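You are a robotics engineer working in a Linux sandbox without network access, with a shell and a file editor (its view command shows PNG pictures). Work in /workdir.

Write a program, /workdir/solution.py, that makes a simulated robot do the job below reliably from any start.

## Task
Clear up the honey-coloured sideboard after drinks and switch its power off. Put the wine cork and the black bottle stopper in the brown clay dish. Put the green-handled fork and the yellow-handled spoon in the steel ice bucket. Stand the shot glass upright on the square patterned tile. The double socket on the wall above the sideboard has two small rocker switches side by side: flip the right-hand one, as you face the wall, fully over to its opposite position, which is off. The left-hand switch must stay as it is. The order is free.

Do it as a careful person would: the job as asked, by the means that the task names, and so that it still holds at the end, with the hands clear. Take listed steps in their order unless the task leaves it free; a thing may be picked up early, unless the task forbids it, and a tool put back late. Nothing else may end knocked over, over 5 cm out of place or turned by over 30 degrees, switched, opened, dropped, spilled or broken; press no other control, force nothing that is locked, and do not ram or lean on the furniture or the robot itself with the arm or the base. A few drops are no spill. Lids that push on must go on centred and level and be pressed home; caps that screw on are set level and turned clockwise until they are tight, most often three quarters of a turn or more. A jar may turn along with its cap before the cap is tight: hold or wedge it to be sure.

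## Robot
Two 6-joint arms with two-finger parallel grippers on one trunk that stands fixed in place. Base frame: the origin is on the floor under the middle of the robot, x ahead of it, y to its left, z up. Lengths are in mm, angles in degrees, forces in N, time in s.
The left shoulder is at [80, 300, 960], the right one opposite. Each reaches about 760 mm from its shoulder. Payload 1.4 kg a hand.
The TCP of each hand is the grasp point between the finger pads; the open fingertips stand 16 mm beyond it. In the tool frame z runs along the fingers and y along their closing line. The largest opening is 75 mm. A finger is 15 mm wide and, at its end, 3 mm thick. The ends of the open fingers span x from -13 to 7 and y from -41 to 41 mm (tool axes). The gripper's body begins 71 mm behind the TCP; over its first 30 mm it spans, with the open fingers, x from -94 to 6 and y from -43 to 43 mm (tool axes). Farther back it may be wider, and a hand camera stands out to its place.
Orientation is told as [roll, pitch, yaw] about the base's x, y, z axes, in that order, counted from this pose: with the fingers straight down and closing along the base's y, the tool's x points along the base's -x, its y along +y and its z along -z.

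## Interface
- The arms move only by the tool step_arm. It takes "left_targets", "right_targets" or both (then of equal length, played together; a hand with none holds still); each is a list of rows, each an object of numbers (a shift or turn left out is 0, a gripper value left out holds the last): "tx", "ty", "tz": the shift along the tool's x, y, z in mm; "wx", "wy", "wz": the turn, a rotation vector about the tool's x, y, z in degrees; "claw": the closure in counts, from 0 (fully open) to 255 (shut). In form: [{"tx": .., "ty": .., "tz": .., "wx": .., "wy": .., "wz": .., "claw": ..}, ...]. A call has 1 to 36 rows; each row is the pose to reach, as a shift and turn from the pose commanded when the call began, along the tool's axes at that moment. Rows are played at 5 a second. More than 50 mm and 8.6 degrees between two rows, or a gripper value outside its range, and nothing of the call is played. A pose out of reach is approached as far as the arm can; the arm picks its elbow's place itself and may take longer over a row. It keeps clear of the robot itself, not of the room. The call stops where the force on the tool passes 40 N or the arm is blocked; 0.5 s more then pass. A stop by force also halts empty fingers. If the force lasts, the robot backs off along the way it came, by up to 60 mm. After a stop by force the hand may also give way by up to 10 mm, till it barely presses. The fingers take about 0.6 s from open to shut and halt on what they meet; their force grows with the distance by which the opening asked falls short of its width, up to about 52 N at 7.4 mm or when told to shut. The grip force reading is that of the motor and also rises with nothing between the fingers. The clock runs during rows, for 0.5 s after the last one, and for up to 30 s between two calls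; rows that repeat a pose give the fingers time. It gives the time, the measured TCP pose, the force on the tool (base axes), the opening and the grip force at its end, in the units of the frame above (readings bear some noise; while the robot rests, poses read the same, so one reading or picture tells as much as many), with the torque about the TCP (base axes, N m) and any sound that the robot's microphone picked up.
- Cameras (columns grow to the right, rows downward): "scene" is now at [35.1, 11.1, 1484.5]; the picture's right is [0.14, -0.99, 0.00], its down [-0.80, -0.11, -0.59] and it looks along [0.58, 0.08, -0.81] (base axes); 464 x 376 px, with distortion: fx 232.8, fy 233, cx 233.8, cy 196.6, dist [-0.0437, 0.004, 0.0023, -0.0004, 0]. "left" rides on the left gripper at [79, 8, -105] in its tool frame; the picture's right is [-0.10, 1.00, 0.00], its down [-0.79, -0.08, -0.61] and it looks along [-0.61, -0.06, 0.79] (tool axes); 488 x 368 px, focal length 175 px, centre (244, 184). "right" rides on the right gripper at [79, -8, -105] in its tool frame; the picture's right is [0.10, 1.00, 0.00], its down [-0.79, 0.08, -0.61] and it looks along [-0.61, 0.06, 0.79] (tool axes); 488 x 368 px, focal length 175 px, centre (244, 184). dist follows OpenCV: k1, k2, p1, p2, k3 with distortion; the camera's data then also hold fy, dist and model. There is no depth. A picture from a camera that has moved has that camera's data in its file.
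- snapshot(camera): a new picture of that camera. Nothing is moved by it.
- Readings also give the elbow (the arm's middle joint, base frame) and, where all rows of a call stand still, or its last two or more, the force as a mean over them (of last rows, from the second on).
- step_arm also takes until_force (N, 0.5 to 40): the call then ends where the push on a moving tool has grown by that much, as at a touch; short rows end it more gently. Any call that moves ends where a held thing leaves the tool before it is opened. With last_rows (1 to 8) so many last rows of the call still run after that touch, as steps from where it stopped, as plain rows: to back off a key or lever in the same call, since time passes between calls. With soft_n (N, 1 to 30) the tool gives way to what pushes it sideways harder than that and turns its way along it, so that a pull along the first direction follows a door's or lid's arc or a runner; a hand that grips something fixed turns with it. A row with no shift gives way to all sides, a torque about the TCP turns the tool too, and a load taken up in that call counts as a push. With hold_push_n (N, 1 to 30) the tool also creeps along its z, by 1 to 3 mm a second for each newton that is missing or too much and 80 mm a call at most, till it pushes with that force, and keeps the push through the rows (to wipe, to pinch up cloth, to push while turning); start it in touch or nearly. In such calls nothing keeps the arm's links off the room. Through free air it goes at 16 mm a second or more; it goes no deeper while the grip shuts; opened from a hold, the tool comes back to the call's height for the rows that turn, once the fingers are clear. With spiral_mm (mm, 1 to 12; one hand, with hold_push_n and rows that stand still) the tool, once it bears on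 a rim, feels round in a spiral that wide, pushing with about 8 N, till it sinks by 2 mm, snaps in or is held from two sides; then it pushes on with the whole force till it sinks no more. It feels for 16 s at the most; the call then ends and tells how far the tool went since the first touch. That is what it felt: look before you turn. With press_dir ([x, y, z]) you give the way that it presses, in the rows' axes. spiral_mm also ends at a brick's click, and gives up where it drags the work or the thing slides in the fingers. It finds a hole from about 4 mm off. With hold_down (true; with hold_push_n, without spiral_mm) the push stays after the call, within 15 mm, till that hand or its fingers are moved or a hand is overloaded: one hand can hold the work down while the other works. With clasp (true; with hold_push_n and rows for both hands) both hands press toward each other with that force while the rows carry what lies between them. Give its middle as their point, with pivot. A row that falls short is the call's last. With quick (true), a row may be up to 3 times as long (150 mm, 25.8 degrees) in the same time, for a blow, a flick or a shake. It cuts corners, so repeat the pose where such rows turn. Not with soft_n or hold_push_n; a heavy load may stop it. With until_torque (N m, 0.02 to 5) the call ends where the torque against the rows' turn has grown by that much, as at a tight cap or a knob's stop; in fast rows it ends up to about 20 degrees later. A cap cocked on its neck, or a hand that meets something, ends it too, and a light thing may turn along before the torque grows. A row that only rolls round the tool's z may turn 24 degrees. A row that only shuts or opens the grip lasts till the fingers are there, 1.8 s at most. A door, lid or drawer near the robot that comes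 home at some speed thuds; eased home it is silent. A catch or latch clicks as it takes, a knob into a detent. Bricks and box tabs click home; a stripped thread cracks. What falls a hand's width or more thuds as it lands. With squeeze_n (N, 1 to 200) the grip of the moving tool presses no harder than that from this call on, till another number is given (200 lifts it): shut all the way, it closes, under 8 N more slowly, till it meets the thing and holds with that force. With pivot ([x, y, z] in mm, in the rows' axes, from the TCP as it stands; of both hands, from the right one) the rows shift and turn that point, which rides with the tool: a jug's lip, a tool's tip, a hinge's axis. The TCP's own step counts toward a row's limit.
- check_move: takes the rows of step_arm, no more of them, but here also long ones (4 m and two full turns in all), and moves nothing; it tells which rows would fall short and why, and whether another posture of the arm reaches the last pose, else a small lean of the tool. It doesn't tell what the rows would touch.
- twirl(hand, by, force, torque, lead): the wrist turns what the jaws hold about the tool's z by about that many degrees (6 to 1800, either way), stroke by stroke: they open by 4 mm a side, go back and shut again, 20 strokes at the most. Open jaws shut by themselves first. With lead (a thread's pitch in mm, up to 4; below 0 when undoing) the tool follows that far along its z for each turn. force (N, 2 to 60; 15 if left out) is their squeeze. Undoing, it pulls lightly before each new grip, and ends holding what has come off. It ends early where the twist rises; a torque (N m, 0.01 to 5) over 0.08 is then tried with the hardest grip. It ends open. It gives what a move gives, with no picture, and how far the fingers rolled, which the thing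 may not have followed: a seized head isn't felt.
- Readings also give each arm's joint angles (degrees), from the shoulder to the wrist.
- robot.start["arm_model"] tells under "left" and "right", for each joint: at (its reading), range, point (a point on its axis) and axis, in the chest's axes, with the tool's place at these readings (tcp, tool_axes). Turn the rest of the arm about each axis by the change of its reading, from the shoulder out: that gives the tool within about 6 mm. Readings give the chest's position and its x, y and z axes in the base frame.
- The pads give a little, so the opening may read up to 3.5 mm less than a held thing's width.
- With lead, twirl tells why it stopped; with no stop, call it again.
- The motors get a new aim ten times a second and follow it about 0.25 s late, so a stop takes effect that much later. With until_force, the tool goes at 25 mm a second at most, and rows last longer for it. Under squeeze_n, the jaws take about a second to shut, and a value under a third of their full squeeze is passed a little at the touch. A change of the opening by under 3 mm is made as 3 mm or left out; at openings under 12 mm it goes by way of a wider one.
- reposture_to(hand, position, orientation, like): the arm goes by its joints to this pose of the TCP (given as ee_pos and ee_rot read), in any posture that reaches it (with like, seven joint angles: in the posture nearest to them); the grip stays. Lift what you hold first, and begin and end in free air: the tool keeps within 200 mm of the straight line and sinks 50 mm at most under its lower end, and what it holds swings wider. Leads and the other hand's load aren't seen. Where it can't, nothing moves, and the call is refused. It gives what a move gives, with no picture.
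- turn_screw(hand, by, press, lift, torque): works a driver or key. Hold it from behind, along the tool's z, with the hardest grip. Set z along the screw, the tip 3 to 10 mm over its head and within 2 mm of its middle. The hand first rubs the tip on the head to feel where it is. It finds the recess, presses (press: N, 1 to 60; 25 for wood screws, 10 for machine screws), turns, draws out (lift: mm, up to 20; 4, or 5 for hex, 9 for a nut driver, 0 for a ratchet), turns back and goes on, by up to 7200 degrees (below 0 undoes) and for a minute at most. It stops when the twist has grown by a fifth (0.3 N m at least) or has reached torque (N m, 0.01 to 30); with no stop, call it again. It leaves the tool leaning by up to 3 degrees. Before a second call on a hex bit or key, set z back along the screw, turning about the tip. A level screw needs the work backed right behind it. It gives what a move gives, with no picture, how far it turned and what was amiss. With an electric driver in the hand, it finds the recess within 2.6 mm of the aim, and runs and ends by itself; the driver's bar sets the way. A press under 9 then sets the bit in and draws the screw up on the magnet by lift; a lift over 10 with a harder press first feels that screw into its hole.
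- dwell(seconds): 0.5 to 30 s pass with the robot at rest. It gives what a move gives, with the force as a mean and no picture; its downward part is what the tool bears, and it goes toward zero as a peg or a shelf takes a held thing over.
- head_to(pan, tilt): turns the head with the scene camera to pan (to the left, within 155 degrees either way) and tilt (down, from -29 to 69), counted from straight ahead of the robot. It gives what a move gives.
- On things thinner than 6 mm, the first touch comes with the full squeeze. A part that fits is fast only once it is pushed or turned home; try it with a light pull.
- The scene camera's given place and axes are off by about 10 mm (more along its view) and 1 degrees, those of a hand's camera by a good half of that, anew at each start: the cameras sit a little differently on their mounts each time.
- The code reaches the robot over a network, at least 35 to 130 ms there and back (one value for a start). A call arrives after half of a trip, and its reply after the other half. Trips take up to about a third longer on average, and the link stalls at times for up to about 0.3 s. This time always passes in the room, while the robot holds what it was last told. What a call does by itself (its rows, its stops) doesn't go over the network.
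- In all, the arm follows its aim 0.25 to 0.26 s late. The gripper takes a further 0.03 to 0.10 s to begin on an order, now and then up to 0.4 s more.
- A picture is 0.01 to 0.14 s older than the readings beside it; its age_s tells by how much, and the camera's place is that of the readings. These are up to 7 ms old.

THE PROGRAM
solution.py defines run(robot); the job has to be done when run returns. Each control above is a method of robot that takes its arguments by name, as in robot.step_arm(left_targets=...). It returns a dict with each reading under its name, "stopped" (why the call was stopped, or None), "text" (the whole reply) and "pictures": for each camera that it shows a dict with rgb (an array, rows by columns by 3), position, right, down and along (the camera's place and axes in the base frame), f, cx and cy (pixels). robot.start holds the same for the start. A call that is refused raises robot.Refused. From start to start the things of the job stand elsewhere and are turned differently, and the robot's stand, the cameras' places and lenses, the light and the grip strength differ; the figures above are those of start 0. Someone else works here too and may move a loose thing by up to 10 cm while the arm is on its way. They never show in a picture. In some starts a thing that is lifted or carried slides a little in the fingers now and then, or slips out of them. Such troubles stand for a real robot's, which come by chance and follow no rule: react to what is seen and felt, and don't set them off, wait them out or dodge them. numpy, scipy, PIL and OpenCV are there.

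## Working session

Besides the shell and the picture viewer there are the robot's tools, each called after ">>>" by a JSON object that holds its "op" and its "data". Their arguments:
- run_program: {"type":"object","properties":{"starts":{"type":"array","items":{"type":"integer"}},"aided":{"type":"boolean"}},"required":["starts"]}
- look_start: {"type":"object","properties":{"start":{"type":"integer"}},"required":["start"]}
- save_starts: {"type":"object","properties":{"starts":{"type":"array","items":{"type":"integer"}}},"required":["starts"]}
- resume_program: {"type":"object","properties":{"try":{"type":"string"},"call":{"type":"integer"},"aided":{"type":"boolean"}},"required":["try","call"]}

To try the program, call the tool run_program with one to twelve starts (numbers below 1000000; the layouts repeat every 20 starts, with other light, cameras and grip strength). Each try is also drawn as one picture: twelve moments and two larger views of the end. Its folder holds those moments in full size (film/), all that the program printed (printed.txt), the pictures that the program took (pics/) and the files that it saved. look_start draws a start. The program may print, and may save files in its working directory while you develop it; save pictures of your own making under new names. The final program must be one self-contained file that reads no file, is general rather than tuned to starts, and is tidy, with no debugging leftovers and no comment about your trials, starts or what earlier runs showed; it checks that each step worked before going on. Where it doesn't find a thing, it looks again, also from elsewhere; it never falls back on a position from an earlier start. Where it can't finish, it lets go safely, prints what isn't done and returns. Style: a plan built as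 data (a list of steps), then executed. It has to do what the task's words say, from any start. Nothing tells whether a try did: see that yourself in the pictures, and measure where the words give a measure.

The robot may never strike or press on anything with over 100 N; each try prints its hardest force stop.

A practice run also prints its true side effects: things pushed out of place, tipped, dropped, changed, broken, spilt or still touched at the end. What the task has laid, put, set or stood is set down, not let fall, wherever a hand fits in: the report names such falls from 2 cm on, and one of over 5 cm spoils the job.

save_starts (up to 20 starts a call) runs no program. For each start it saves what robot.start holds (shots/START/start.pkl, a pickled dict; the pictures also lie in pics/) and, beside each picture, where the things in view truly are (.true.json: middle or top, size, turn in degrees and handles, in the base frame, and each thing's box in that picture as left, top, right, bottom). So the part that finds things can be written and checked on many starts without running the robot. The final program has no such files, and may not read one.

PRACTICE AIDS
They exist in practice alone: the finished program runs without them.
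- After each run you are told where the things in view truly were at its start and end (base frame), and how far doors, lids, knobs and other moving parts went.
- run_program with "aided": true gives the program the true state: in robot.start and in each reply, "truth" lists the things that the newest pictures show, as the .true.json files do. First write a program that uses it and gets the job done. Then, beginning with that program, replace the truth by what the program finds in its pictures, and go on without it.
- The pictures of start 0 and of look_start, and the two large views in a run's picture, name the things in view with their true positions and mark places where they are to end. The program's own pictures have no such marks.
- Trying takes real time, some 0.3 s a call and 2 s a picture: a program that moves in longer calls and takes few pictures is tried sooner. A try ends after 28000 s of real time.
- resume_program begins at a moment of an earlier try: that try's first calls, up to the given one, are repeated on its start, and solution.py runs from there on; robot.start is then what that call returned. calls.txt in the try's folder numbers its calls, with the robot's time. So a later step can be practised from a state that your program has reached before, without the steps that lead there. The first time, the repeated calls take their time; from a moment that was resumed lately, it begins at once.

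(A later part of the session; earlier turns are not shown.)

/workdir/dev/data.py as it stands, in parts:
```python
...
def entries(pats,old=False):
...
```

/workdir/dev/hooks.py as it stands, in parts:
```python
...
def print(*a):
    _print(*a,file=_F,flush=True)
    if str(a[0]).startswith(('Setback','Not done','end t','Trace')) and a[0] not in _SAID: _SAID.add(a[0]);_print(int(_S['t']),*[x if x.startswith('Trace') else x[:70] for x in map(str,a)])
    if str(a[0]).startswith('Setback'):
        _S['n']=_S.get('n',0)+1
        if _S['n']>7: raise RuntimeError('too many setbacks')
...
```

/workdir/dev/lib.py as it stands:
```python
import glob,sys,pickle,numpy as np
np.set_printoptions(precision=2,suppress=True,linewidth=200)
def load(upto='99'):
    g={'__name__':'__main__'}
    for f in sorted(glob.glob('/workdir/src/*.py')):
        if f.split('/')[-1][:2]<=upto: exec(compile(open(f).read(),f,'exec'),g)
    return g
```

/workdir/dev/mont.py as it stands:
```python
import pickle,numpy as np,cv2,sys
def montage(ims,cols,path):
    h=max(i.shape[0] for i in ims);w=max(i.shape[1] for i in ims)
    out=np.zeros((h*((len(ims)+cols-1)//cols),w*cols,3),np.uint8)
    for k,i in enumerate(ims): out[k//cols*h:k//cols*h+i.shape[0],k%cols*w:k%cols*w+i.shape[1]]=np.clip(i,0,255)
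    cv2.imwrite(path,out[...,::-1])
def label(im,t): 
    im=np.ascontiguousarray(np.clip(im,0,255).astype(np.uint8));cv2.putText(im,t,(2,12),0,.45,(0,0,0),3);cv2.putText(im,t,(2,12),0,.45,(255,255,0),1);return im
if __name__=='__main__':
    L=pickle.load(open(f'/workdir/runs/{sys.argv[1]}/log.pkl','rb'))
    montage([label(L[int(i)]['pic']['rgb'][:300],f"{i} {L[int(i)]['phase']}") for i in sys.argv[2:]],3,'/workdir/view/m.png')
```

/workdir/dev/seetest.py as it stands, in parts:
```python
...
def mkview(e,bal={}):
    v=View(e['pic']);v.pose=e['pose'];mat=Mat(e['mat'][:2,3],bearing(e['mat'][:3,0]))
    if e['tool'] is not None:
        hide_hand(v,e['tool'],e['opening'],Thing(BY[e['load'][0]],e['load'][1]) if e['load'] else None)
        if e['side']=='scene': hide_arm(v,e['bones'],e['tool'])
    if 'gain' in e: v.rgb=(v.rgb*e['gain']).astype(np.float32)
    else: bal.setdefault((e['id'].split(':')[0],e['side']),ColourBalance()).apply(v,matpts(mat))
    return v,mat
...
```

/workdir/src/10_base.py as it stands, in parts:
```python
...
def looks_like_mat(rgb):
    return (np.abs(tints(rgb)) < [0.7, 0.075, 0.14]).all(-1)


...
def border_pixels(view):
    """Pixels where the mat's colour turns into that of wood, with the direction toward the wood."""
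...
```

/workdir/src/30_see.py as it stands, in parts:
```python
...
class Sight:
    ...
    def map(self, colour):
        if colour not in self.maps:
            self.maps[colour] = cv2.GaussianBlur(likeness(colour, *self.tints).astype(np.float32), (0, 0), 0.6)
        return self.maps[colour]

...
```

```bash
cd /workdir/dev; export OMP_NUM_THREADS=1 OPENBLAS_NUM_THREADS=1; cat > t40.py <<'E'
from seetest import *
E=list(entries(['019_start193']))
ims=[]
for i in range(4,12):
    e=E[i];v,mat=mkview(e)
    raw=e['pic']['rgb']
    px,_=border_pixels(v)
    print(i,e['side'],e['gain'].round(2),len(px),looks_like_mat(v.rgb).mean().round(2))
    if i in (4,7):
        a=raw.astype(np.float32).copy();b=v.rgb.copy()
        for p in px.astype(int): b[p[1],p[0]]=(255,0,255)
        ims+= [a,b]
montage(ims,2,'/workdir/view/m.png')
E
python3 t40.py
```

```text
4 left [1. 1. 1.] 12 0.01
5 left [1. 1. 1.] 23 0.0
6 left [1. 1. 1.] 16 0.02
7 left [1. 1. 1.] 31 0.01
8 left [1. 1. 1.] 7 0.0
9 left [1. 1. 1.] 23 0.01
10 left [1. 1. 1.] 0 0.0
11 left [1. 1. 1.] 0 0.0
```

View /workdir/view/m.png

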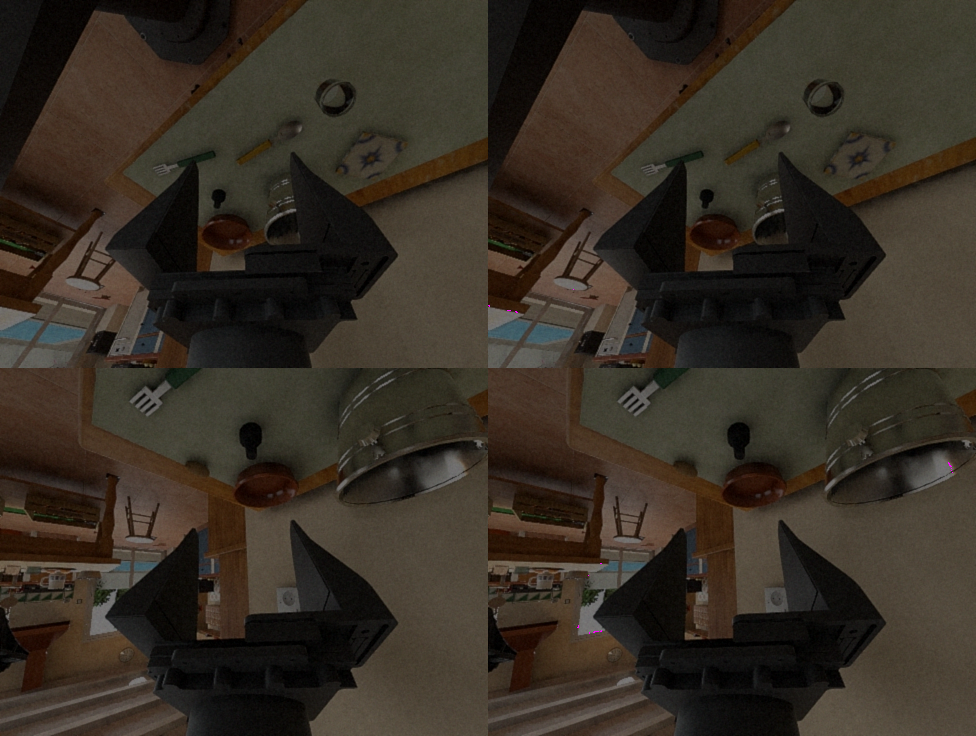

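```bash
cd /workdir/dev; export OMP_NUM_THREADS=1 OPENBLAS_NUM_THREADS=1; cat data.py; cat > t41.py <<'E'
import pickle,glob,numpy as np
for f in sorted(glob.glob('/workdir/runs/01[0-9]*/log.pkl')):
    L=pickle.load(open(f,'rb'));o=[]
    for s in('scene','left','right'):
        g=np.array([e['gain'] for e in L if e['side']==s and 'gain' in e])
        if len(g): o.append(f"{s[0]} {np.median(g,0).round(2)} {g.mean(1).min():.2f}-{g.mean(1).max():.2f}")
    print(f.split('/')[-2],' | '.join(o))
E
python3 t41.py
```

```text
from lib import *
from mont import *
import glob,os,types
TN={'wine cork':'wine cork','bottle stopper':'bottle stopper','fork':'tapas fork','spoon':'coffee spoon','shot glass':'shot glass','clay dish':'clay cazuela','ice bucket':'ice bucket','tile':'tile coaster'}
def entries(pats,old=False):
    for p in pats:
        for f in sorted(glob.glob(f'/workdir/runs/{p}/log.pkl')):
            L=pickle.load(open(f,'rb'))
            if isinstance(L,dict): continue
            for i,e in enumerate(L):
                e['id']=f.split('/')[-2].replace('_start','s')+f':{i}';yield e
    if old:
        for i,(r,s,pic,T,th,M,o) in enumerate(pickle.load(open('/workdir/dev/views1.pkl','rb'))):
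            m=th['green table protector']['centre'];F=np.eye(4);F[:3,3]=[m[0]-174,m[1]-595,763]
            yield dict(id=f'o{r}:{i}',side=s,pic=pic,pose=T,truth=th,shown=set(th),mat=F,tool=T@np.linalg.inv(M),opening=o,load=None,calibrated=True,phase='cal',bones=None)
def true_thing(G,k,e):
    t=e['truth'].get(TN[k.name])
    if t is None: return None
    tilt=k.tilts[0]
    if t['tilt']>45 and len(k.tilts)>1: tilt=k.tilts[1]
    return G['Thing'](k,k.resting(np.r_[t['centre'][:2],t['foot_top_z'][0]],G['about'](2,t['yaw'])@G['about'](1,tilt)))
def rectified(G,v,centre,half,n=150):
    "crop around centre, turned so that world-up is up"
    z=G['unit'](centre-v.eye);x=G['unit'](np.cross(z,[0,0,1.]));y=np.cross(z,x);g=np.linspace(-half,half,n)
    P=centre+g[None,:,None]*x+g[:,None,None]*y;px=v.project(P)
    im=cv2.remap(v.rgb,px[...,0].astype(np.float32),px[...,1].astype(np.float32),cv2.INTER_CUBIC)
    def proj(Q):
        d=Q-v.eye;d=d*(np.linalg.norm(centre-v.eye)/(d@z))[...,None]+v.eye-centre
        return (np.stack([d@x,d@y],-1)/half+1)*(n-1)/2
    return im,proj,np.degrees(np.arcsin(-z[2]))
010_start1 s [1.   1.06 1.15] 1.04-1.12 | l [1.05 1.14 1.2 ] 1.00-1.26 | r [0.87 0.94 0.99] 0.92-1.18
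010_start17 s [1.06 1.17 1.26] 1.13-1.19 | l [1.06 1.2  1.3 ] 1.09-1.43 | r [1.06 1.19 1.31] 1.06-1.22
010_start3 s [1.19 1.33 1.45] 1.25-1.35 | l [1.06 1.17 1.29] 1.08-1.39 | r [1.1  1.24 1.36] 1.13-1.33
010_start6 s [1.08 1.17 1.24] 1.12-1.21 | l [1.07 1.15 1.12] 0.96-1.37 | r [1.2  1.23 1.28] 0.99-1.59
010_start7 s [1.03 1.13 1.28] 1.08-1.18 | l [0.89 0.97 1.07] 0.86-1.20 | r [1.06 1.17 1.32] 1.07-1.33
010_start8 s [0.86 0.9  0.93] 0.88-0.96 | l [0.94 0.97 0.97] 0.80-1.16 | r [0.83 0.87 0.89] 0.76-1.01
011_start0 s [0.93 1.02 1.12] 1.00-1.06 | l [0.85 0.87 0.87] 0.79-0.95 | r [0.97 1.04 1.09] 0.96-1.12
011_start10 s [1.07 1.14 1.22] 1.10-1.17 | l [1.1  1.16 1.27] 1.01-1.33 | r [1.06 1.15 1.24] 1.05-1.43
011_start11 s [0.93 1.02 1.14] 1.00-1.06 | l [1.04 1.12 1.25] 1.00-1.24 | r [1.05 1.18 1.29] 0.98-1.28
011_start12 s [0.96 0.99 0.99] 0.96-1.00 | l [1.02 1.06 1.07] 0.98-1.21 | r [0.88 0.91 0.9 ] 0.83-1.16
011_start4 s [1.   1.06 1.12] 1.03-1.08 | l [1.   1.05 1.12] 0.94-1.20 | r [0.95 0.98 1.  ] 0.90-1.16
011_start9 s [0.99 0.99 1.01] 0.95-1.02 | l [0.94 0.96 0.99] 0.87-1.08 | r [0.95 1.02 1.06] 0.88-1.37
012_start9 s [1.   1.01 1.02] 1.00-1.01 | l [0.96 0.99 1.02] 0.87-1.10 | r [1.01 1.09 1.11] 0.88-1.14
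013_start13 s [1.04 1.01 0.98] 0.98-1.02 | l [0.96 0.97 0.94] 0.87-1.14 | r [0.97 1.   1.  ] 0.91-1.16
013_start14 s [1.11 1.16 1.25] 1.13-1.18 | l [1.16 1.26 1.4 ] 1.13-1.49 | r [1.21 1.29 1.38] 1.15-1.66
013_start15 s [0.89 0.95 0.97] 0.89-0.97 | l [1.02 1.04 1.05] 0.90-1.12 | r [0.92 0.96 0.96] 0.74-1.10
013_start16 s [1.1  1.17 1.28] 1.14-1.20 | l [1.17 1.21 1.27] 1.10-1.34 | r [1.12 1.18 1.27] 1.07-1.32
013_start18 s [1.11 1.15 1.23] 1.13-1.19 | l [1.   1.06 1.11] 0.97-1.25 | r [1.02 1.06 1.11] 0.94-1.30
013_start19 s [1.19 1.23 1.33] 1.19-1.27 | l [1.35 1.41 1.49] 1.17-1.58 | r [1.18 1.23 1.26] 1.06-1.64
015_start108 s [0.92 0.97 0.97] 0.91-0.96 | l [0.96 0.95 0.94] 0.80-1.10 | r [0.96 0.97 0.98] 0.87-1.18
016_start108 s [0.92 0.97 0.97] 0.91-0.96 | l [0.96 0.95 0.94] 0.80-1.10 | r [0.96 0.97 0.96] 0.87-1.18
016_start128 s [1.   1.07 1.08] 1.04-1.06 | l [1.1  1.17 1.19] 0.99-1.29 | r [0.98 1.04 1.07] 0.93-1.05
016_start130 s [0.87 0.88 0.88] 0.86-0.88 | l [0.98 0.97 0.97] 0.88-1.12 | r [0.91 0.9  0.89] 0.82-0.93
017_start142 s [0.92 0.94 0.96] 0.93-0.96 | l [0.92 0.93 0.94] 0.87-1.07 | r [0.98 1.03 1.07] 0.93-1.21
017_start145 s [0.79 0.84 0.86] 0.80-0.84 | l [0.91 1.   1.07] 0.88-1.19 | r [0.88 0.91 0.93] 0.86-1.02
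017_start147 s [1.1  1.2  1.29] 1.14-1.23 | l [1.06 1.16 1.24] 0.96-1.54 | r [1.2  1.34 1.47] 1.21-1.91
017_start149 s [0.95 1.   1.01] 0.94-1.00 | l [0.94 0.97 0.98] 0.83-1.07 | r [0.94 0.97 0.98] 0.79-1.13
017_start151 s [0.87 0.94 1.01] 0.92-0.96 | l [0.82 0.9  0.97] 0.80-1.01 | r [0.92 1.07 1.18] 0.92-1.39
017_start152 s [1.02 1.13 1.21] 1.10-1.13 | l [1.02 1.12 1.21] 1.02-1.23 | r [0.99 1.13 1.26] 1.02-1.31
017_start153 s [0.9  0.93 0.95] 0.91-0.94 | l [1.1  1.14 1.18] 1.01-1.25 | r [1.04 1.13 1.2 ] 1.04-1.34
017_start154 s [1.15 1.09 1.13] 1.10-1.13 | l [1.08 1.16 1.18] 1.02-1.28 | r [1.08 1.17 1.3 ] 1.10-1.37
017_start155 s [1.17 1.23 1.31] 1.21-1.25 | l [1.06 1.19 1.3 ] 1.09-1.30 | r [1.15 1.27 1.35] 1.10-1.55
017_start156 s [0.87 0.87 0.84] 0.84-0.88 | l [1.04 1.05 1.01] 0.96-1.22 | r [1.14 1.13 1.07] 0.91-1.44
017_start157 s [1.02 1.05 1.11] 1.02-1.09 | l [1.09 1.14 1.21] 1.04-1.36 | r [1.02 1.06 1.12] 0.93-1.79
017_start159 s [0.96 0.97 0.95] 0.93-0.97 | l [1.16 1.14 1.08] 1.02-1.25 | r [1.05 1.06 1.07] 1.01-1.25
018_start142 s [0.93 0.94 0.96] 0.90-0.96 | l [0.94 0.95 0.96] 0.88-1.09 | r [1.02 1.06 1.1 ] 0.91-1.33
018_start160 s [0.98 1.   0.99] 0.96-1.00 | l [0.9  0.91 0.89] 0.81-1.13 | r [0.98 1.01 1.02] 0.90-1.29
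018_start161 s [1.02 1.08 1.11] 1.03-1.09 | l [0.93 1.   1.08] 0.93-1.13 | r [0.94 1.03 1.1 ] 0.88-1.06
018_start162 s [1.19 1.26 1.36] 1.21-1.31 | l [1.18 1.28 1.36] 1.14-1.40 | r [1.11 1.16 1.22] 1.07-1.40
018_start163 s [1.13 1.19 1.25] 1.15-1.22 | l [1.13 1.23 1.34] 1.11-1.38 | r [1.21 1.29 1.38] 1.09-1.65
018_start164 s [0.91 0.93 0.94] 0.89-0.93 | l [0.91 0.95 0.94] 0.84-1.02 | r [0.86 0.89 0.9 ] 0.78-1.10
018_start166 s [1.02 1.05 1.05] 0.98-1.05 | l [1.13 1.09 1.07] 1.04-1.39 | r [1.03 1.08 1.09] 0.98-1.53
018_start168 s [1.02 1.05 1.08] 1.02-1.12 | l [1.01 1.03 1.03] 0.92-1.15 | r [1.04 1.04 1.03] 0.91-1.22
018_start170 s [0.98 1.06 1.1 ] 1.00-1.08 | l [1.01 1.05 1.08] 0.89-1.21 | r [0.93 1.   1.  ] 0.91-1.06
018_start178 s [1.18 1.26 1.35] 1.21-1.29 | l [1.21 1.28 1.3 ] 1.13-1.45 | r [1.06 1.12 1.18] 1.03-1.27
019_start180 s [1.05 1.05 1.07] 1.02-1.08 | l [1.16 1.18 1.19] 1.04-1.35 | r [1.1  1.13 1.15] 0.88-1.23
019_start184 s [0.89 0.93 0.94] 0.91-0.94 | l [0.99 1.07 1.12] 0.91-1.20 | r [0.92 0.95 0.96] 0.83-1.18
019_start187 s [0.92 0.96 0.97] 0.91-0.99 | l [0.97 1.03 1.05] 0.92-1.27 | r [0.87 0.89 0.88] 0.76-1.13
019_start191 s [0.94 0.98 1.03] 0.96-1.03 | l [1.   1.02 1.07] 0.96-1.15 | r [1.02 1.04 1.06] 0.94-1.29
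019_start193 s [1.08 1.15 1.27] 1.14-1.18 | l [1. 1. 1.] 1.00-2.36 | r [1.53 1.61 1.76] 1.43-1.84
019_start195 s [0.82 0.85 0.85] 0.83-0.86 | l [0.98 1.02 1.01] 0.89-1.11 | r [1.65 1.39 1.23] 1.28-1.72
```

>>> {"op": "save_starts", "data": {"starts": [300,301,302,303,304,305,306,307,308,309,310,311,312,313,314,315,316,317,318,319]}}

```text
shots/300: start.pkl, pics/000_scene.true.json, pics/000_right.true.json, pics/000_left.true.json
shots/301: start.pkl, pics/000_scene.true.json, pics/000_right.true.json, pics/000_left.true.json
shots/302: start.pkl, pics/000_scene.true.json, pics/000_right.true.json, pics/000_left.true.json
shots/303: start.pkl, pics/000_scene.true.json, pics/000_right.true.json, pics/000_left.true.json
shots/304: start.pkl, pics/000_scene.true.json, pics/000_right.true.json, pics/000_left.true.json
shots/305: start.pkl, pics/000_scene.true.json, pics/000_right.true.json, pics/000_left.true.json
shots/306: start.pkl, pics/000_scene.true.json, pics/000_right.true.json, pics/000_left.true.json
shots/307: start.pkl, pics/000_scene.true.json, pics/000_right.true.json, pics/000_left.true.json
shots/308: start.pkl, pics/000_scene.true.json, pics/000_right.true.json, pics/000_left.true.json
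shots/309: start.pkl, pics/000_scene.true.json, pics/000_right.true.json, pics/000_left.true.json
shots/310: start.pkl, pics/000_scene.true.json, pics/000_right.true.json, pics/000_left.true.json
shots/311: start.pkl, pics/000_scene.true.json, pics/000_right.true.json, pics/000_left.true.json
shots/312: start.pkl, pics/000_scene.true.json, pics/000_right.true.json, pics/000_left.true.json
shots/313: start.pkl, pics/000_scene.true.json, pics/000_right.true.json, pics/000_left.true.json
shots/314: start.pkl, pics/000_scene.true.json, pics/000_right.true.json, pics/000_left.true.json
shots/315: start.pkl, pics/000_scene.true.json, pics/000_right.true.json, pics/000_left.true.json
shots/316: start.pkl, pics/000_scene.true.json, pics/000_right.true.json, pics/000_left.true.json
shots/317: start.pkl, pics/000_scene.true.json, pics/000_right.true.json, pics/000_left.true.json
shots/318: start.pkl, pics/000_scene.true.json, pics/000_right.true.json, pics/000_left.true.json
shots/319: start.pkl, pics/000_scene.true.json, pics/000_right.true.json, pics/000_left.true.json
```

```bash
cd /workdir/dev; export OMP_NUM_THREADS=1 OPENBLAS_NUM_THREADS=1; cat > t42.py <<'E'
from seetest import *
E=list(entries(['019_start195']))
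R=[e for e in E if e['side']=='right'];L=[e for e in E if e['side']=='left']
ims=[]
for e in (R[0],L[0]):
    v,mat=mkview(e);ims+=[e['pic']['rgb'].astype(np.float32)[:250],v.rgb[:250]]
montage(ims,2,'/workdir/view/m.png')
E
python3 t42.py; cat ../runs/019_start195/debug.txt | cut -c1-150 | tail -120
```

```text
664 set_down shot glass mat
  lower left 36.6 [ 4.  -0.6 37.5] open 39.6
  lower left 37.1 [ 3.5 -1.4 37.9] open 39.6
  lower left 36.7 [ 3.6 -1.3 37.7] open 39.6
Setback: something is in the way of the shot glass
692 set_down shot glass mat
  lower left 36.5 [ 4.2 -1.8 37.6] open 39.6
  lower left 36.7 [ 0.   0.9 38. ] open 39.6
  lower left 36.9 [ 2.6 -2.  38. ] open 39.6
Setback: something is in the way of the shot glass
727 set_down shot glass mat
  lower left 37.4 [ 5.8 -1.7 38.4] open 39.6
  lower left 37.4 [ 6.3 -0.4 38.2] open 39.6
  lower left 37.5 [ 4.8 -0.4 38.5] open 39.6
Setback: something is in the way of the shot glass
755 lookout [492.1 143.5 771. ]
  758 #70 left tile 1,1 | lass 6,-1  in: fork
758 take shot glass left [509.  206.5 790.5]
  762 #71 left tile 2,2 | lass 4,2  in: fork
  768 #72 left tile 1,0 | lass 3,0  in: fork
  772 #73 left  MISSING shot glass in: fork
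Setback: the shot glass has moved
772 set_down shot glass mat
  lower left 0.7 [-1.   0.7  0.7] open 71.7
  791 grip 56 -> 55.7 0.1 at [539.3 275.8 791.6] tilt 22.0
794 lookout [547.5 275.  790.5]
  798 #74 left lass -0,1  in: fork
798 survey
  807 #75 scene dish 3,-5 | cket 3,-4 | tile 2,-5 | pper 4,-6 | poon 2,-3 | lass 2,-5 MISSING wine cork in: fork
807 take shot glass left [483.5 212.  790.5]
  819 #76 left tile -0,-1 | lass 1,-1  in: fork
  826 #77 left tile 0,1 | lass 1,1  in: fork
  833 grip 0 -> 37.6 34.0 at [484.8 213.1 798.5] tilt 8.0
835 set_down shot glass tile
  838 #78 left tile 2,2  in: fork
  lower left 1.4 [-0.1 -0.8  1.5] open 37.6
  849 grip 56 -> 56.5 0.0 at [491.5 144.7 806.1] tilt 8.0
851 lookout [492.6 144.5 798.5]
  855 #79 left tile 1,1 | lass 0,1  in: fork
855 survey
  864 #80 scene dish 3,-5 | cket 3,-4 | tile 4,-5 | pper 4,-6 | poon 2,-3 | lass 1,-4 MISSING wine cork in: fork
864 switch
  874 #81 socket [427.2  93.8 302.6] 1 7.0
   press [ 674.9 -256.9 1064.2] [-2.5 -0.6  0.2] False
  876 #82 socket [427.2  93.8 302.5] 1 7.0
   press [ 699.9 -256.4 1064.7] [-4.9  0.4 -0.4] False
  878 #83 socket [427.6  93.7 302.2] 1 7.0
  880 #84 socket [427.7  94.  302.9] 1 7.0
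880 switch
   press [ 735.2 -257.1 1071.2] [-6.8 -0.5  0. ] False
   press [ 736.9 -256.4 1071.9] [-11.7  -1.1  -0.2] False
   press [ 737.4 -257.3 1071.6] [-19.7  -1.7  -0.7] False
  SOUND heard click
   press [ 739.  -256.8 1072.1] [-29.   -1.8  -1.2] True
  894 #85 socket [427.3  94.3 303.2] -1 -7.0
894 survey
  901 #86 scene dish 3,-5 | cket 3,-4 | tile 4,-5 | pper 4,-6 | poon 2,-3 | lass 1,-4 MISSING wine cork in: fork
901 take spoon right [ 390.4 -151.8  767.5]
  936 #87 right poon 1,2  in: fork
  settle miss [-0.4 -1.4 -1.8] [ 0.   0.4 -0.3]
  950 #88 right poon 2,1  in: fork
  958 grip 0 -> 13.0 34.9 at [ 433.6 -123.   782.5] tilt 17.0
960 set_down spoon ice bucket
  964 #89 scene  MISSING ice bucket in: fork
  lower left 0.5 [ 1.5 -1.3  0.5] open 13.0
  983 grip 26 -> 26.0 0.0 at [590.3 -66.7 880.7] tilt 75.0
986 lookout [578.6 -90.  881. ]
  991 #90 right cket -1,-2  in: fork spoon
991 survey
  1000 #91 scene dish 3,-5 | cket 2,-4 | tile 4,-5 | pper 4,-6 | lass 1,-4 MISSING wine cork in: fork spoon
1000 lookout [ 615.7 -277.   796. ]
  1007 #92 right dish 1,2 | pper 1,0 MISSING wine cork in: fork spoon
1007 lookout [ 437.7 -275.1  763. ]
  1011 #93 right dish 1,2 | pper 2,-0 MISSING wine cork in: fork spoon
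1011 lookout [437.6 -85.1 763. ]
  1021 #94 right  MISSING wine cork in: fork spoon
1021 lookout [437.6 104.9 763. ]
  1024 #95 right tile 2,2 | lass 1,1 MISSING wine cork in: fork spoon
1024 lookout [437.5 294.9 763. ]
  1044 #96 left tile 0,-3 MISSING wine cork in: fork spoon
1044 lookout [ 587.7 -275.   763. ]
  1057 #97 right dish 0,2 | pper 1,-0 MISSING wine cork in: fork spoon
1057 lookout [587.6 -85.  763. ]
  1067 #98 right cket 0,-1 MISSING wine cork in: fork spoon
1067 lookout [587.6 105.  763. ]
  1071 #99 right tile 2,1 MISSING wine cork in: fork spoon
1071 lookout [587.5 295.  763. ]
  1090 #100 left  MISSING wine cork in: fork spoon
Setback: the wine cork is not in sight
1094 survey
  1102 #101 scene dish 3,-5 | cket 2,-4 | tile 4,-5 | pper 4,-6 | lass 1,-4 MISSING wine cork in: fork spoon
1102 lookout [ 615.7 -273.5  796. ]
  1110 #102 right dish 1,2 | pper 1,-0 MISSING wine cork in: fork spoon
Setback: the wine cork is not in sight
  1112 grip 44 -> 44.0 0.1 at [ 659.5 -313.   862.8] tilt 20.0
1115 survey
  1120 #103 scene dish 3,-5 | cket 2,-4 | tile 4,-5 | pper 4,-6 | lass 1,-4 MISSING wine cork in: fork spoon
1120 lookout [ 616.2 -273.5  796. ]
  1128 #104 right dish 1,2 | pper 0,-0 MISSING wine cork in: fork spoon
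Setback: the wine cork is not in sight
  1130 grip 62 -> 62.0 0.0 at [ 661.1 -314.2  863.8] tilt 20.0
1132 survey
  1137 #105 scene dish 3,-5 | cket 2,-4 | tile 4,-5 | pper 4,-6 | lass 2,-4 MISSING wine cork in: fork spoon
1137 lookout [ 616.2 -273.5  796. ]
  1145 #106 right dish 1,1 | pper 1,-1 MISSING wine cork in: fork spoon
Setback: the wine cork is not in sight
1148 survey
  1153 #107 scene dish 3,-5 | cket 2,-4 | tile 4,-5 | pper 4,-6 | lass 1,-4 MISSING wine cork in: fork spoon
1153 lookout [ 616.2 -274.   796. ]
  1161 #108 right dish 1,1 | pper 0,-0 MISSING wine cork in: fork spoon
Setback: the wine cork is not in sight
1165 survey
  1170 #109 scene dish 3,-5 | cket 2,-4 | tile 4,-5 | pper 4,-6 | lass 1,-4 MISSING wine cork in: fork spoon
1170 lookout [ 616.2 -274.   796. ]
  1177 #110 right dish 0,1 | pper 0,-0 MISSING wine cork in: fork spoon
Setback: the wine cork is not in sight
1181 survey
  1186 #111 scene dish 3,-5 | cket 2,-4 | tile 4,-5 | pper 4,-6 | lass 1,-4 MISSING wine cork in: fork spoon
Not done: put the wine cork in the clay dish
end t 1185.9 cpu 198
```

View /workdir/view/m.png

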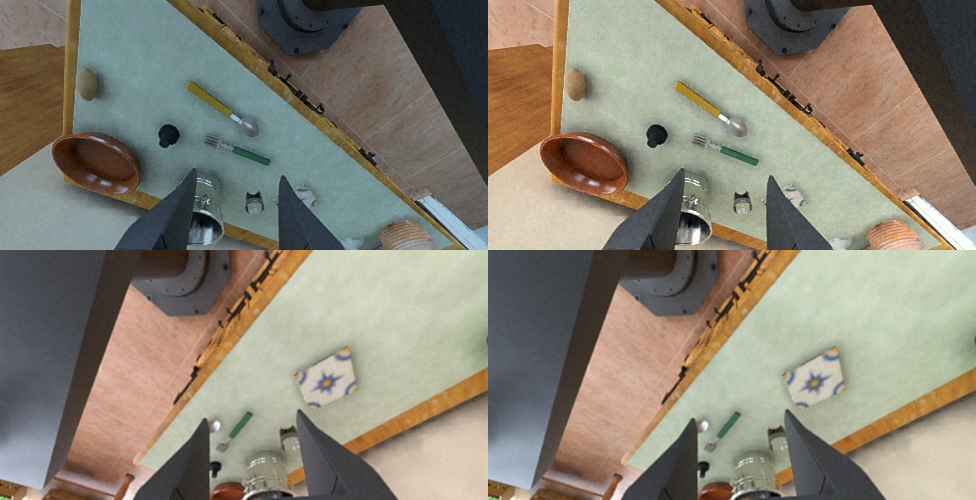

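```bash
cd /workdir/dev; cat ../runs/019_start195/debug.txt | cut -c1-150 | head -n -118 | tail -100; cat drop.py
```

```text
  302 grip 27 -> 27.1 0.0 at [ 478.8 -126.9  975.3] tilt 39.0
  304 grip 0 -> 0.0 32.1 at [ 479.3 -126.5  976.7] tilt 39.0
Setback: dropped
  305 grip 30 -> 29.9 0.1 at [ 479.5 -126.4  977. ] tilt 39.0
308 survey
  312 #37 scene dish 3,-4 | cket 2,-4 | tile 2,-5 | pper -1,-3 | poon 3,-4 | cork 4,-7 | lass 2,-4  in: fork
312 take spoon right [ 488.3 -121.9  767.5]
  320 #38 right poon 8,-1  in: fork
  325 #39 right poon 18,-4  in: fork
Setback: the spoon has moved
  327 grip 52 -> 51.9 0.0 at [ 460.  -115.5  803.2] tilt 46.0
330 survey
  335 #40 scene dish 3,-4 | cket 2,-4 | tile 2,-5 | pper -1,-3 | poon 3,-4 | cork 4,-7 | lass 2,-4  in: fork
335 take spoon right [ 488.3 -121.9  767.5]
  342 #41 right poon 7,-1  in: fork
  347 #42 right poon 12,-3  in: fork
  settle miss [0.4 3.2 1.6] [-0.2 -0.3 -0.2]
  355 grip 0 -> 12.8 35.3 at [ 485.6 -115.5  784.2] tilt 47.0
356 set_down spoon mat
  lower left 2.8 [6.9 0.7 3.7] open 12.8
  372 grip 26 -> 25.7 0.0 at [ 394.1 -152.2  785.1] tilt 48.0
374 lookout [ 397.6 -145.1  767.5]
  379 #43 right poon 1,1 | lass 3,4  in: fork
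379 survey
  386 #44 scene dish 3,-4 | cket 2,-3 | tile 2,-5 | pper -1,-3 | poon 3,-4 | cork 4,-6 | lass 2,-4  in: fork
386 take bottle stopper right [ 489.2 -190.5  783. ]
  395 #45 right dish -1,1 | pper -1,0 | poon 2,2 | cork 1,1  in: fork
  401 #46 right pper -2,-1 | poon 2,1 | cork 1,0  in: fork
  406 grip 0 -> 11.7 30.9 at [ 485.2 -194.2  798.1] tilt 23.0
407 set_down bottle stopper clay dish
  DROP bottle stopper [ 501.7 -200.8  843.5]
  411 grip 26 -> 25.5 0.0 at [ 499.9 -202.   858.6] tilt 23.0
  413 grip 0 -> 0.0 45.3 at [ 501.1 -202.9  858.4] tilt 23.0
Setback: dropped
  414 grip 30 -> 29.9 0.1 at [ 501.1 -202.7  858.4] tilt 23.0
417 survey
  422 #47 scene dish 3,-4 | cket 2,-3 | tile 2,-5 | pper 0,-3 | poon 3,-4 | cork 4,-7 | lass 2,-4  in: fork
422 take bottle stopper right [ 503.2 -202.5  783. ]
  431 #48 right dish -1,-0 | pper -1,-1 | poon 1,1 | cork 1,1  in: fork
  439 #49 right dish -2,-0 | pper -1,-2 | poon 1,1  in: fork
  448 grip 0 -> 11.2 33.5 at [ 497.5 -205.3  799.2] tilt 23.0
449 set_down bottle stopper clay dish
  453 #50 right dish -1,-0  in: fork
  lower left 0.7 [2.3 0.8 0.5] open 11.2
  464 grip 46 -> 46.2 0.0 at [ 611.2 -251.5  803.8] tilt 23.0
466 lookout [ 614.2 -250.5  789. ]
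  471 #51 right dish 1,1 | pper 0,-1  in: fork
471 survey
  476 #52 scene dish 3,-5 | cket 2,-3 | tile 2,-5 | pper 4,-6 | poon 3,-4 | cork 4,-6 | lass 2,-4  in: fork
476 take wine cork right [ 476.2 -314.5  774. ]
  484 #53 right poon 2,1 | cork 2,0  in: fork
  settle miss [-1.5  0.3 -2.1] [-0.2  0.5  0.2]
  493 #54 right cork 2,0  in: fork
  500 grip 0 -> 19.8 33.5 at [ 472.8 -314.2  782.5] tilt 23.0
502 set_down wine cork clay dish
  DROP wine cork [ 540.4 -308.6  843.8]
  506 grip 34 -> 33.9 0.0 at [ 535.8 -308.6  852.4] tilt 23.0
  508 grip 0 -> 0.0 36.5 at [ 536.6 -308.   852.4] tilt 23.0
Setback: dropped
  509 grip 30 -> 29.9 0.0 at [ 536.5 -308.3  852.3] tilt 23.0
512 survey
  516 #55 scene dish 3,-5 | cket 2,-4 | tile 2,-5 | pper 4,-6 | poon 3,-4 | cork 0,-4 | lass 2,-4  in: fork
516 take wine cork right [ 520.7 -351.   774. ]
  525 #56 right dish -1,1 | pper -0,-0 MISSING wine cork in: fork
Setback: the wine cork is not where it was
529 survey
  533 #57 scene dish 3,-5 | cket 2,-3 | tile 2,-5 | pper 4,-6 | poon 3,-4 | lass 2,-4 MISSING wine cork in: fork
533 lookout [ 614.7 -274.5  796. ]
  541 #58 right dish 0,4 | pper 0,2 MISSING wine cork in: fork
541 lookout [ 437.7 -275.1  763. ]
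  545 #59 right dish 1,2 | pper 1,-0 MISSING wine cork in: fork
545 lookout [437.6 -85.1 763. ]
  554 #60 right poon 2,1 | lass 2,2 MISSING wine cork in: fork
554 lookout [437.6 104.9 763. ]
  558 #61 right tile 1,1 MISSING wine cork in: fork
558 lookout [437.5 294.9 763. ]
  577 #62 left tile 2,1 MISSING wine cork in: fork
577 lookout [ 587.7 -275.   763. ]
  593 #63 right dish 0,-2 | pper 0,-1 | poon 0,0 MISSING wine cork in: fork
593 lookout [587.6 -85.  763. ]
  596 #64 right cket 0,-1 | poon 0,-0 MISSING wine cork in: fork
596 lookout [587.6 105.  763. ]
  600 #65 right  MISSING wine cork in: fork
600 lookout [587.5 295.  763. ]
  620 #66 left  MISSING wine cork in: fork
Setback: the wine cork is not in sight
623 survey
  632 #67 scene dish 3,-5 | cket 2,-3 | tile 2,-5 | pper 4,-6 | poon 3,-4 | lass 2,-4 MISSING wine cork in: fork
632 take shot glass left [526.6  28.5 790.5]
  644 #68 left poon -1,-4 | lass 1,-3  in: fork
  648 #69 left lass 1,-3  in: fork
  settle miss [-1.7  2.3 -2.7] [ 0.   0.5 -0. ]
  656 grip 0 -> 37.8 31.8 at [521.5  29.1 793. ] tilt 22.0
658 set_down shot glass tile
  DROP shot glass [517.5  48.6 827. ]
  663 grip 52 -> 51.7 0.1 at [512.   53.5 829. ] tilt 20.0
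  664 grip 0 -> 39.6 31.6 at [512.   53.4 829.1] tilt 20.0
Setback: dropped
664 set_down shot glass mat
  lower left 36.6 [ 4.  -0.6 37.5] open 39.6

# ======== DEV ONLY: lets go of each thing once in mid carry
_DROPPED=set();_travel=Job.travel;_S['n']=-14
def _t(job,arm,tool,opening=None):
    if job.load and job.load.kind not in _DROPPED and job.load.kind in DROP:
        _DROPPED.add(job.load.kind);rng=np.random.default_rng(int(job.mat.frame[0,3]*1000)+len(_DROPPED))
        W=plan_route(arm,arm.linkage.joints(tool),job.space(),arm.opening,job.load);P=arm.paced(W,STEADY)
        arm.move(P[1:2+int(rng.uniform(0,.8)*(len(P)-2))],STEADY);print('  DROP',job.load.kind.name,(arm.tool@job.load.pose)[:3,3])
        arm.grip(arm.opening+14);arm.grip(0,SQUEEZE);raise Setback('dropped')
    _travel(job,arm,tool,opening)
Job.travel=_t
```

>>> {"op": "save_starts", "data": {"starts": [320,321,322,323,324,325,326,327,328,329,330,331,332,333,334,335,336,337,338,339]}}

```text
shots/320: start.pkl, pics/000_scene.true.json, pics/000_right.true.json, pics/000_left.true.json
shots/321: start.pkl, pics/000_scene.true.json, pics/000_right.true.json, pics/000_left.true.json
shots/322: start.pkl, pics/000_scene.true.json, pics/000_right.true.json, pics/000_left.true.json
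shots/323: start.pkl, pics/000_scene.true.json, pics/000_right.true.json, pics/000_left.true.json
shots/324: start.pkl, pics/000_scene.true.json, pics/000_right.true.json, pics/000_left.true.json
shots/325: start.pkl, pics/000_scene.true.json, pics/000_right.true.json, pics/000_left.true.json
shots/326: start.pkl, pics/000_scene.true.json, pics/000_right.true.json, pics/000_left.true.json
shots/327: start.pkl, pics/000_scene.true.json, pics/000_right.true.json, pics/000_left.true.json
shots/328: start.pkl, pics/000_scene.true.json, pics/000_right.true.json, pics/000_left.true.json
shots/329: start.pkl, pics/000_scene.true.json, pics/000_right.true.json, pics/000_left.true.json
shots/330: start.pkl, pics/000_scene.true.json, pics/000_right.true.json, pics/000_left.true.json
shots/331: start.pkl, pics/000_scene.true.json, pics/000_right.true.json, pics/000_left.true.json
shots/332: start.pkl, pics/000_scene.true.json, pics/000_right.true.json, pics/000_left.true.json
shots/333: start.pkl, pics/000_scene.true.json, pics/000_right.true.json, pics/000_left.true.json
shots/334: start.pkl, pics/000_scene.true.json, pics/000_right.true.json, pics/000_left.true.json
shots/335: start.pkl, pics/000_scene.true.json, pics/000_right.true.json, pics/000_left.true.json
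shots/336: start.pkl, pics/000_scene.true.json, pics/000_right.true.json, pics/000_left.true.json
shots/337: start.pkl, pics/000_scene.true.json, pics/000_right.true.json, pics/000_left.true.json
shots/338: start.pkl, pics/000_scene.true.json, pics/000_right.true.json, pics/000_left.true.json
shots/339: start.pkl, pics/000_scene.true.json, pics/000_right.true.json, pics/000_left.true.json
```

>>> {"op": "save_starts", "data": {"starts": [340,341,342,343,344,345,346,347,348,349,350,351,352,353,354,355,356,357,358,359]}}

```text
shots/340: start.pkl, pics/000_scene.true.json, pics/000_right.true.json, pics/000_left.true.json
shots/341: start.pkl, pics/000_scene.true.json, pics/000_right.true.json, pics/000_left.true.json
shots/342: start.pkl, pics/000_scene.true.json, pics/000_right.true.json, pics/000_left.true.json
shots/343: start.pkl, pics/000_scene.true.json, pics/000_right.true.json, pics/000_left.true.json
shots/344: start.pkl, pics/000_scene.true.json, pics/000_right.true.json, pics/000_left.true.json
shots/345: start.pkl, pics/000_scene.true.json, pics/000_right.true.json, pics/000_left.true.json
shots/346: start.pkl, pics/000_scene.true.json, pics/000_right.true.json, pics/000_left.true.json
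shots/347: start.pkl, pics/000_scene.true.json, pics/000_right.true.json, pics/000_left.true.json
shots/348: start.pkl, pics/000_scene.true.json, pics/000_right.true.json, pics/000_left.true.json
shots/349: start.pkl, pics/000_scene.true.json, pics/000_right.true.json, pics/000_left.true.json
shots/350: start.pkl, pics/000_scene.true.json, pics/000_right.true.json, pics/000_left.true.json
shots/351: start.pkl, pics/000_scene.true.json, pics/000_right.true.json, pics/000_left.true.json
shots/352: start.pkl, pics/000_scene.true.json, pics/000_right.true.json, pics/000_left.true.json
shots/353: start.pkl, pics/000_scene.true.json, pics/000_right.true.json, pics/000_left.true.json
shots/354: start.pkl, pics/000_scene.true.json, pics/000_right.true.json, pics/000_left.true.json
shots/355: start.pkl, pics/000_scene.true.json, pics/000_right.true.json, pics/000_left.true.json
shots/356: start.pkl, pics/000_scene.true.json, pics/000_right.true.json, pics/000_left.true.json
shots/357: start.pkl, pics/000_scene.true.json, pics/000_right.true.json, pics/000_left.true.json
shots/358: start.pkl, pics/000_scene.true.json, pics/000_right.true.json, pics/000_left.true.json
shots/359: start.pkl, pics/000_scene.true.json, pics/000_right.true.json, pics/000_left.true.json
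```

>>> {"op": "save_starts", "data": {"starts": [360,361,362,363,364,365,366,367,368,369,370,371,372,373,374,375,376,377,378,379]}}

```text
shots/360: start.pkl, pics/000_scene.true.json, pics/000_right.true.json, pics/000_left.true.json
shots/361: start.pkl, pics/000_scene.true.json, pics/000_right.true.json, pics/000_left.true.json
shots/362: start.pkl, pics/000_scene.true.json, pics/000_right.true.json, pics/000_left.true.json
shots/363: start.pkl, pics/000_scene.true.json, pics/000_right.true.json, pics/000_left.true.json
shots/364: start.pkl, pics/000_scene.true.json, pics/000_right.true.json, pics/000_left.true.json
shots/365: start.pkl, pics/000_scene.true.json, pics/000_right.true.json, pics/000_left.true.json
shots/366: start.pkl, pics/000_scene.true.json, pics/000_right.true.json, pics/000_left.true.json
shots/367: start.pkl, pics/000_scene.true.json, pics/000_right.true.json, pics/000_left.true.json
shots/368: start.pkl, pics/000_scene.true.json, pics/000_right.true.json, pics/000_left.true.json
shots/369: start.pkl, pics/000_scene.true.json, pics/000_right.true.json, pics/000_left.true.json
shots/370: start.pkl, pics/000_scene.true.json, pics/000_right.true.json, pics/000_left.true.json
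shots/371: start.pkl, pics/000_scene.true.json, pics/000_right.true.json, pics/000_left.true.json
shots/372: start.pkl, pics/000_scene.true.json, pics/000_right.true.json, pics/000_left.true.json
shots/373: start.pkl, pics/000_scene.true.json, pics/000_right.true.json, pics/000_left.true.json
shots/374: start.pkl, pics/000_scene.true.json, pics/000_right.true.json, pics/000_left.true.json
shots/375: start.pkl, pics/000_scene.true.json, pics/000_right.true.json, pics/000_left.true.json
shots/376: start.pkl, pics/000_scene.true.json, pics/000_right.true.json, pics/000_left.true.json
shots/377: start.pkl, pics/000_scene.true.json, pics/000_right.true.json, pics/000_left.true.json
shots/378: start.pkl, pics/000_scene.true.json, pics/000_right.true.json, pics/000_left.true.json
shots/379: start.pkl, pics/000_scene.true.json, pics/000_right.true.json, pics/000_left.true.json
```

>>> {"op": "save_starts", "data": {"starts": [380,381,382,383,384,385,386,387,388,389,390,391,392,393,394,395,396,397,398,399]}}

```text
shots/380: start.pkl, pics/000_scene.true.json, pics/000_right.true.json, pics/000_left.true.json
shots/381: start.pkl, pics/000_scene.true.json, pics/000_right.true.json, pics/000_left.true.json
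shots/382: start.pkl, pics/000_scene.true.json, pics/000_right.true.json, pics/000_left.true.json
shots/383: start.pkl, pics/000_scene.true.json, pics/000_right.true.json, pics/000_left.true.json
shots/384: start.pkl, pics/000_scene.true.json, pics/000_right.true.json, pics/000_left.true.json
shots/385: start.pkl, pics/000_scene.true.json, pics/000_right.true.json, pics/000_left.true.json
shots/386: start.pkl, pics/000_scene.true.json, pics/000_right.true.json, pics/000_left.true.json
shots/387: start.pkl, pics/000_scene.true.json, pics/000_right.true.json, pics/000_left.true.json
shots/388: start.pkl, pics/000_scene.true.json, pics/000_right.true.json, pics/000_left.true.json
shots/389: start.pkl, pics/000_scene.true.json, pics/000_right.true.json, pics/000_left.true.json
shots/390: start.pkl, pics/000_scene.true.json, pics/000_right.true.json, pics/000_left.true.json
shots/391: start.pkl, pics/000_scene.true.json, pics/000_right.true.json, pics/000_left.true.json
shots/392: start.pkl, pics/000_scene.true.json, pics/000_right.true.json, pics/000_left.true.json
shots/393: start.pkl, pics/000_scene.true.json, pics/000_right.true.json, pics/000_left.true.json
shots/394: start.pkl, pics/000_scene.true.json, pics/000_right.true.json, pics/000_left.true.json
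shots/395: start.pkl, pics/000_scene.true.json, pics/000_right.true.json, pics/000_left.true.json
shots/396: start.pkl, pics/000_scene.true.json, pics/000_right.true.json, pics/000_left.true.json
shots/397: start.pkl, pics/000_scene.true.json, pics/000_right.true.json, pics/000_left.true.json
shots/398: start.pkl, pics/000_scene.true.json, pics/000_right.true.json, pics/000_left.true.json
shots/399: start.pkl, pics/000_scene.true.json, pics/000_right.true.json, pics/000_left.true.json
```

```bash
cd /workdir/dev; export OMP_NUM_THREADS=1 OPENBLAS_NUM_THREADS=1; cat headtest.py; cat > t43.py <<'E'
import pickle,os,numpy as np,cv2
rows=[]
for s in sorted(map(int,os.listdir('/workdir/shots'))):
    st=pickle.load(open(f'/workdir/shots/{s}/start.pkl','rb'))
    for c in('scene','left','right'):
        im=st['pictures'][c]['rgb'].astype(np.float32);m=im.reshape(-1,3).mean(0)
        g=im.mean(2);hp=g-cv2.GaussianBlur(g,(0,0),1);noise=np.median(np.abs(hp))/g.mean()*100
        sm=cv2.GaussianBlur(g,(0,0),.7);sharp=np.percentile(np.abs(sm-cv2.GaussianBlur(g,(0,0),1.5)),99.5)/g.mean()*100
        rows.append((s,c,m.mean(),np.log(m[0]/m[1]),np.log(m[1]/m[2]),noise,sharp,(im.max(2)>=254).mean()))
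for c in('scene','left','right'):
    R=[r for r in rows if r[1]==c];A=np.array([r[2:] for r in R]);print(c,len(R))
    for j,n in enumerate(['bright','r/g','g/b','noise','sharp','clip']):
        o=np.argsort(A[:,j]);print('  ',n,'median %.2f'%np.median(A[:,j]),'low',[(R[i][0],round(float(A[i,j]),2)) for i in o[:4]],'high',[(R[i][0],round(float(A[i,j]),2)) for i in o[-4:]])
E
python3 t43.py
```

```text
from seetest import *
from multiprocessing import Pool
def cases(pats,shots=True):
    last=None
    for e in entries(pats):
        if e['side']!='scene' or e['mat'] is None or e['tool'] is not None or 'gain' not in e: continue
        key=[(n,np.round(np.array(t['centre'])/8).tolist()) for n,t in sorted(e['truth'].items()) if n in TN.values()]
        if key==last or e['truth'].get('ice bucket',{'tilt':0})['tilt']>10 or np.allclose(e['pose'],View(e['pic']).stated): continue
        last=key;v,mat=mkview(e);yield v,mat,{k:e[k] for k in('truth','id','mat')}
    if shots: yield from shot_views()
def one(c):
    v,mat,e=c;i=e['id'];R=[]
    S=Sight(copy.deepcopy(v),mat);vis={k:S.share(t) for k in KINDS for t in [truth(k,e)] if t}
    cl=S.find_clutter(S.measure({},FLOORS));v.hidden|=silhouette(v,cl,2);S=Sight(v,mat);found={}
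    for k in KINDS:
        tr=truth(k,e);gone=tr is None or inbucket(k,e)
        near=lambda t:not gone and np.linalg.norm((t.position-tr.position)[:2])<(70 if k.flat else 25)
        if k is GLASS and DISH in found: v.hidden|=silhouette(v,body(found[DISH]),1)
        if k in ONLY:
            F=[(sc,sh,t) for sp in S.likely_spots(k) for sc,sh,t in S.fits_at(k,sp,found) if sh>.45 and not clashes(t,found)]
            good=max([f[0] for f in F if near(f[2])],default=0);bad=max([f[0] for f in F if not near(f[2])],default=0)
        t=S.find(k,found) if k in ONLY else None if gone else tr
        if t:
            found[k]=t
            if k not in(DISH,TILE): v.hidden|=silhouette(v,body(t))
        if k not in ONLY: continue
        what='ok';d,a=np.zeros(3),0
        if t and not near(t): what='FALSE'
        elif not t: what='MISS' if not gone and vis[k]>.8 else 'none'
        else:
            d,a=err(t,tr)
            what='TILT' if t.standing!=tr.standing or (t.standing and t.axis[2]*tr.axis[2]<0) else 'FLIP' if abs(a)>90 else 'ok'
        R.append((k.name,i,what,good if not gone and vis[k]>.8 else np.nan,bad,np.hypot(*d[:2]),abs(a)))
    c=v.project(mat.point(170,300)).astype(int);z=2
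    return R,label(draw(v,found.values(),z=z)[max(c[1]-55,0)*z:(c[1]+50)*z,max(c[0]-110,0)*z:(c[0]+100)*z],i)
ONLY=[k for k in KINDS if len(sys.argv)<3 or any(a in k.name for a in sys.argv[2:])]
if __name__=='__main__':
    with Pool(2) as p: out=p.map(one,list(cases(sys.argv[1].split(','))))
    P=lambda x,p:np.nanpercentile(x,p).round(2);print(len(out))
    for k in ONLY:
        r=[x for R,_ in out for x in R if x[0]==k.name];ok=np.array([x[5:] for x in r if x[2]=='ok']);A=np.array([x[3:5] for x in r])
        print(k.name.ljust(15),len(ok),'true',P(A[:,0],[0,5,10,50]),'false',P(A[:,1],[50,95,100]),'d',P(ok[:,0],[50,95,100]),'a',P(ok[:,1],[50,95]),' '.join(f'{x[1]}:{x[2]}' for x in r if x[2] not in('ok','none'))[:330])
    bad=[im for R,im in out if any(x[2] not in('ok','none') for x in R)]
    if bad: montage(bad[::max(len(bad)//9,1)][:9],3,'/workdir/view/m.png')
scene 140
   bright median 138.59 low [(371, 97.71), (353, 103.7), (375, 113.13), (373, 115.2)] high [(337, 167.36), (368, 167.75), (397, 172.15), (342, 172.19)]
   r/g median 0.15 low [(338, 0.02), (351, 0.03), (13, 0.06), (313, 0.08)] high [(386, 0.21), (3, 0.21), (7, 0.22), (379, 0.23)]
   g/b median 0.18 low [(334, 0.09), (313, 0.09), (13, 0.1), (351, 0.1)] high [(39, 0.24), (37, 0.25), (7, 0.26), (344, 0.27)]
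   noise median 0.68 low [(342, 0.42), (34, 0.42), (337, 0.44), (399, 0.45)] high [(369, 1.31), (375, 1.31), (353, 1.41), (5, 1.45)]
   sharp median 18.00 low [(342, 13.89), (356, 13.92), (315, 14.01), (381, 14.34)] high [(17, 22.9), (333, 23.55), (335, 24.33), (373, 24.81)]
   clip median 0.02 low [(20, 0.0), (21, 0.0), (33, 0.0), (372, 0.0)] high [(368, 0.13), (354, 0.13), (337, 0.24), (397, 0.33)]
left 140
   bright median 132.58 low [(19, 101.49), (369, 104.55), (395, 105.45), (310, 105.65)] high [(377, 166.04), (300, 173.04), (385, 173.2), (355, 182.75)]
   r/g median 0.10 low [(358, -0.05), (384, -0.02), (32, -0.01), (13, 0.01)] high [(383, 0.21), (331, 0.21), (308, 0.21), (336, 0.25)]
   g/b median 0.18 low [(385, 0.08), (334, 0.08), (384, 0.09), (358, 0.09)] high [(7, 0.27), (368, 0.28), (28, 0.28), (357, 0.3)]
   noise median 0.72 low [(355, 0.33), (344, 0.35), (32, 0.36), (315, 0.37)] high [(395, 1.23), (343, 1.24), (19, 1.32), (14, 1.33)]
   sharp median 15.22 low [(355, 8.96), (398, 9.32), (344, 9.33), (387, 10.04)] high [(359, 21.56), (343, 22.08), (10, 22.21), (346, 24.66)]
   clip median 0.00 low [(15, 0.0), (13, 0.0), (14, 0.0), (30, 0.0)] high [(348, 0.1), (385, 0.11), (300, 0.16), (355, 0.21)]
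right 140
   bright median 129.32 low [(24, 95.01), (385, 100.79), (386, 104.77), (330, 107.62)] high [(31, 156.97), (32, 159.74), (8, 162.21), (356, 167.08)]
   r/g median 0.22 low [(313, 0.11), (331, 0.11), (316, 0.13), (355, 0.13)] high [(357, 0.3), (397, 0.3), (17, 0.31), (3, 0.32)]
   g/b median 0.24 low [(335, 0.15), (355, 0.15), (300, 0.15), (313, 0.15)] high [(17, 0.35), (37, 0.36), (397, 0.38), (357, 0.41)]
   noise median 0.85 low [(15, 0.38), (318, 0.43), (349, 0.45), (355, 0.5)] high [(310, 1.3), (308, 1.33), (336, 1.42), (325, 1.45)]
   sharp median 15.07 low [(318, 8.38), (349, 8.49), (323, 8.91), (15, 8.93)] high [(320, 20.55), (308, 21.81), (367, 22.0), (328, 22.28)]
   clip median 0.00 low [(5, 0.0), (25, 0.0), (24, 0.0), (16, 0.0)] high [(38, 0.11), (8, 0.16), (356, 0.21), (31, 0.27)]
```

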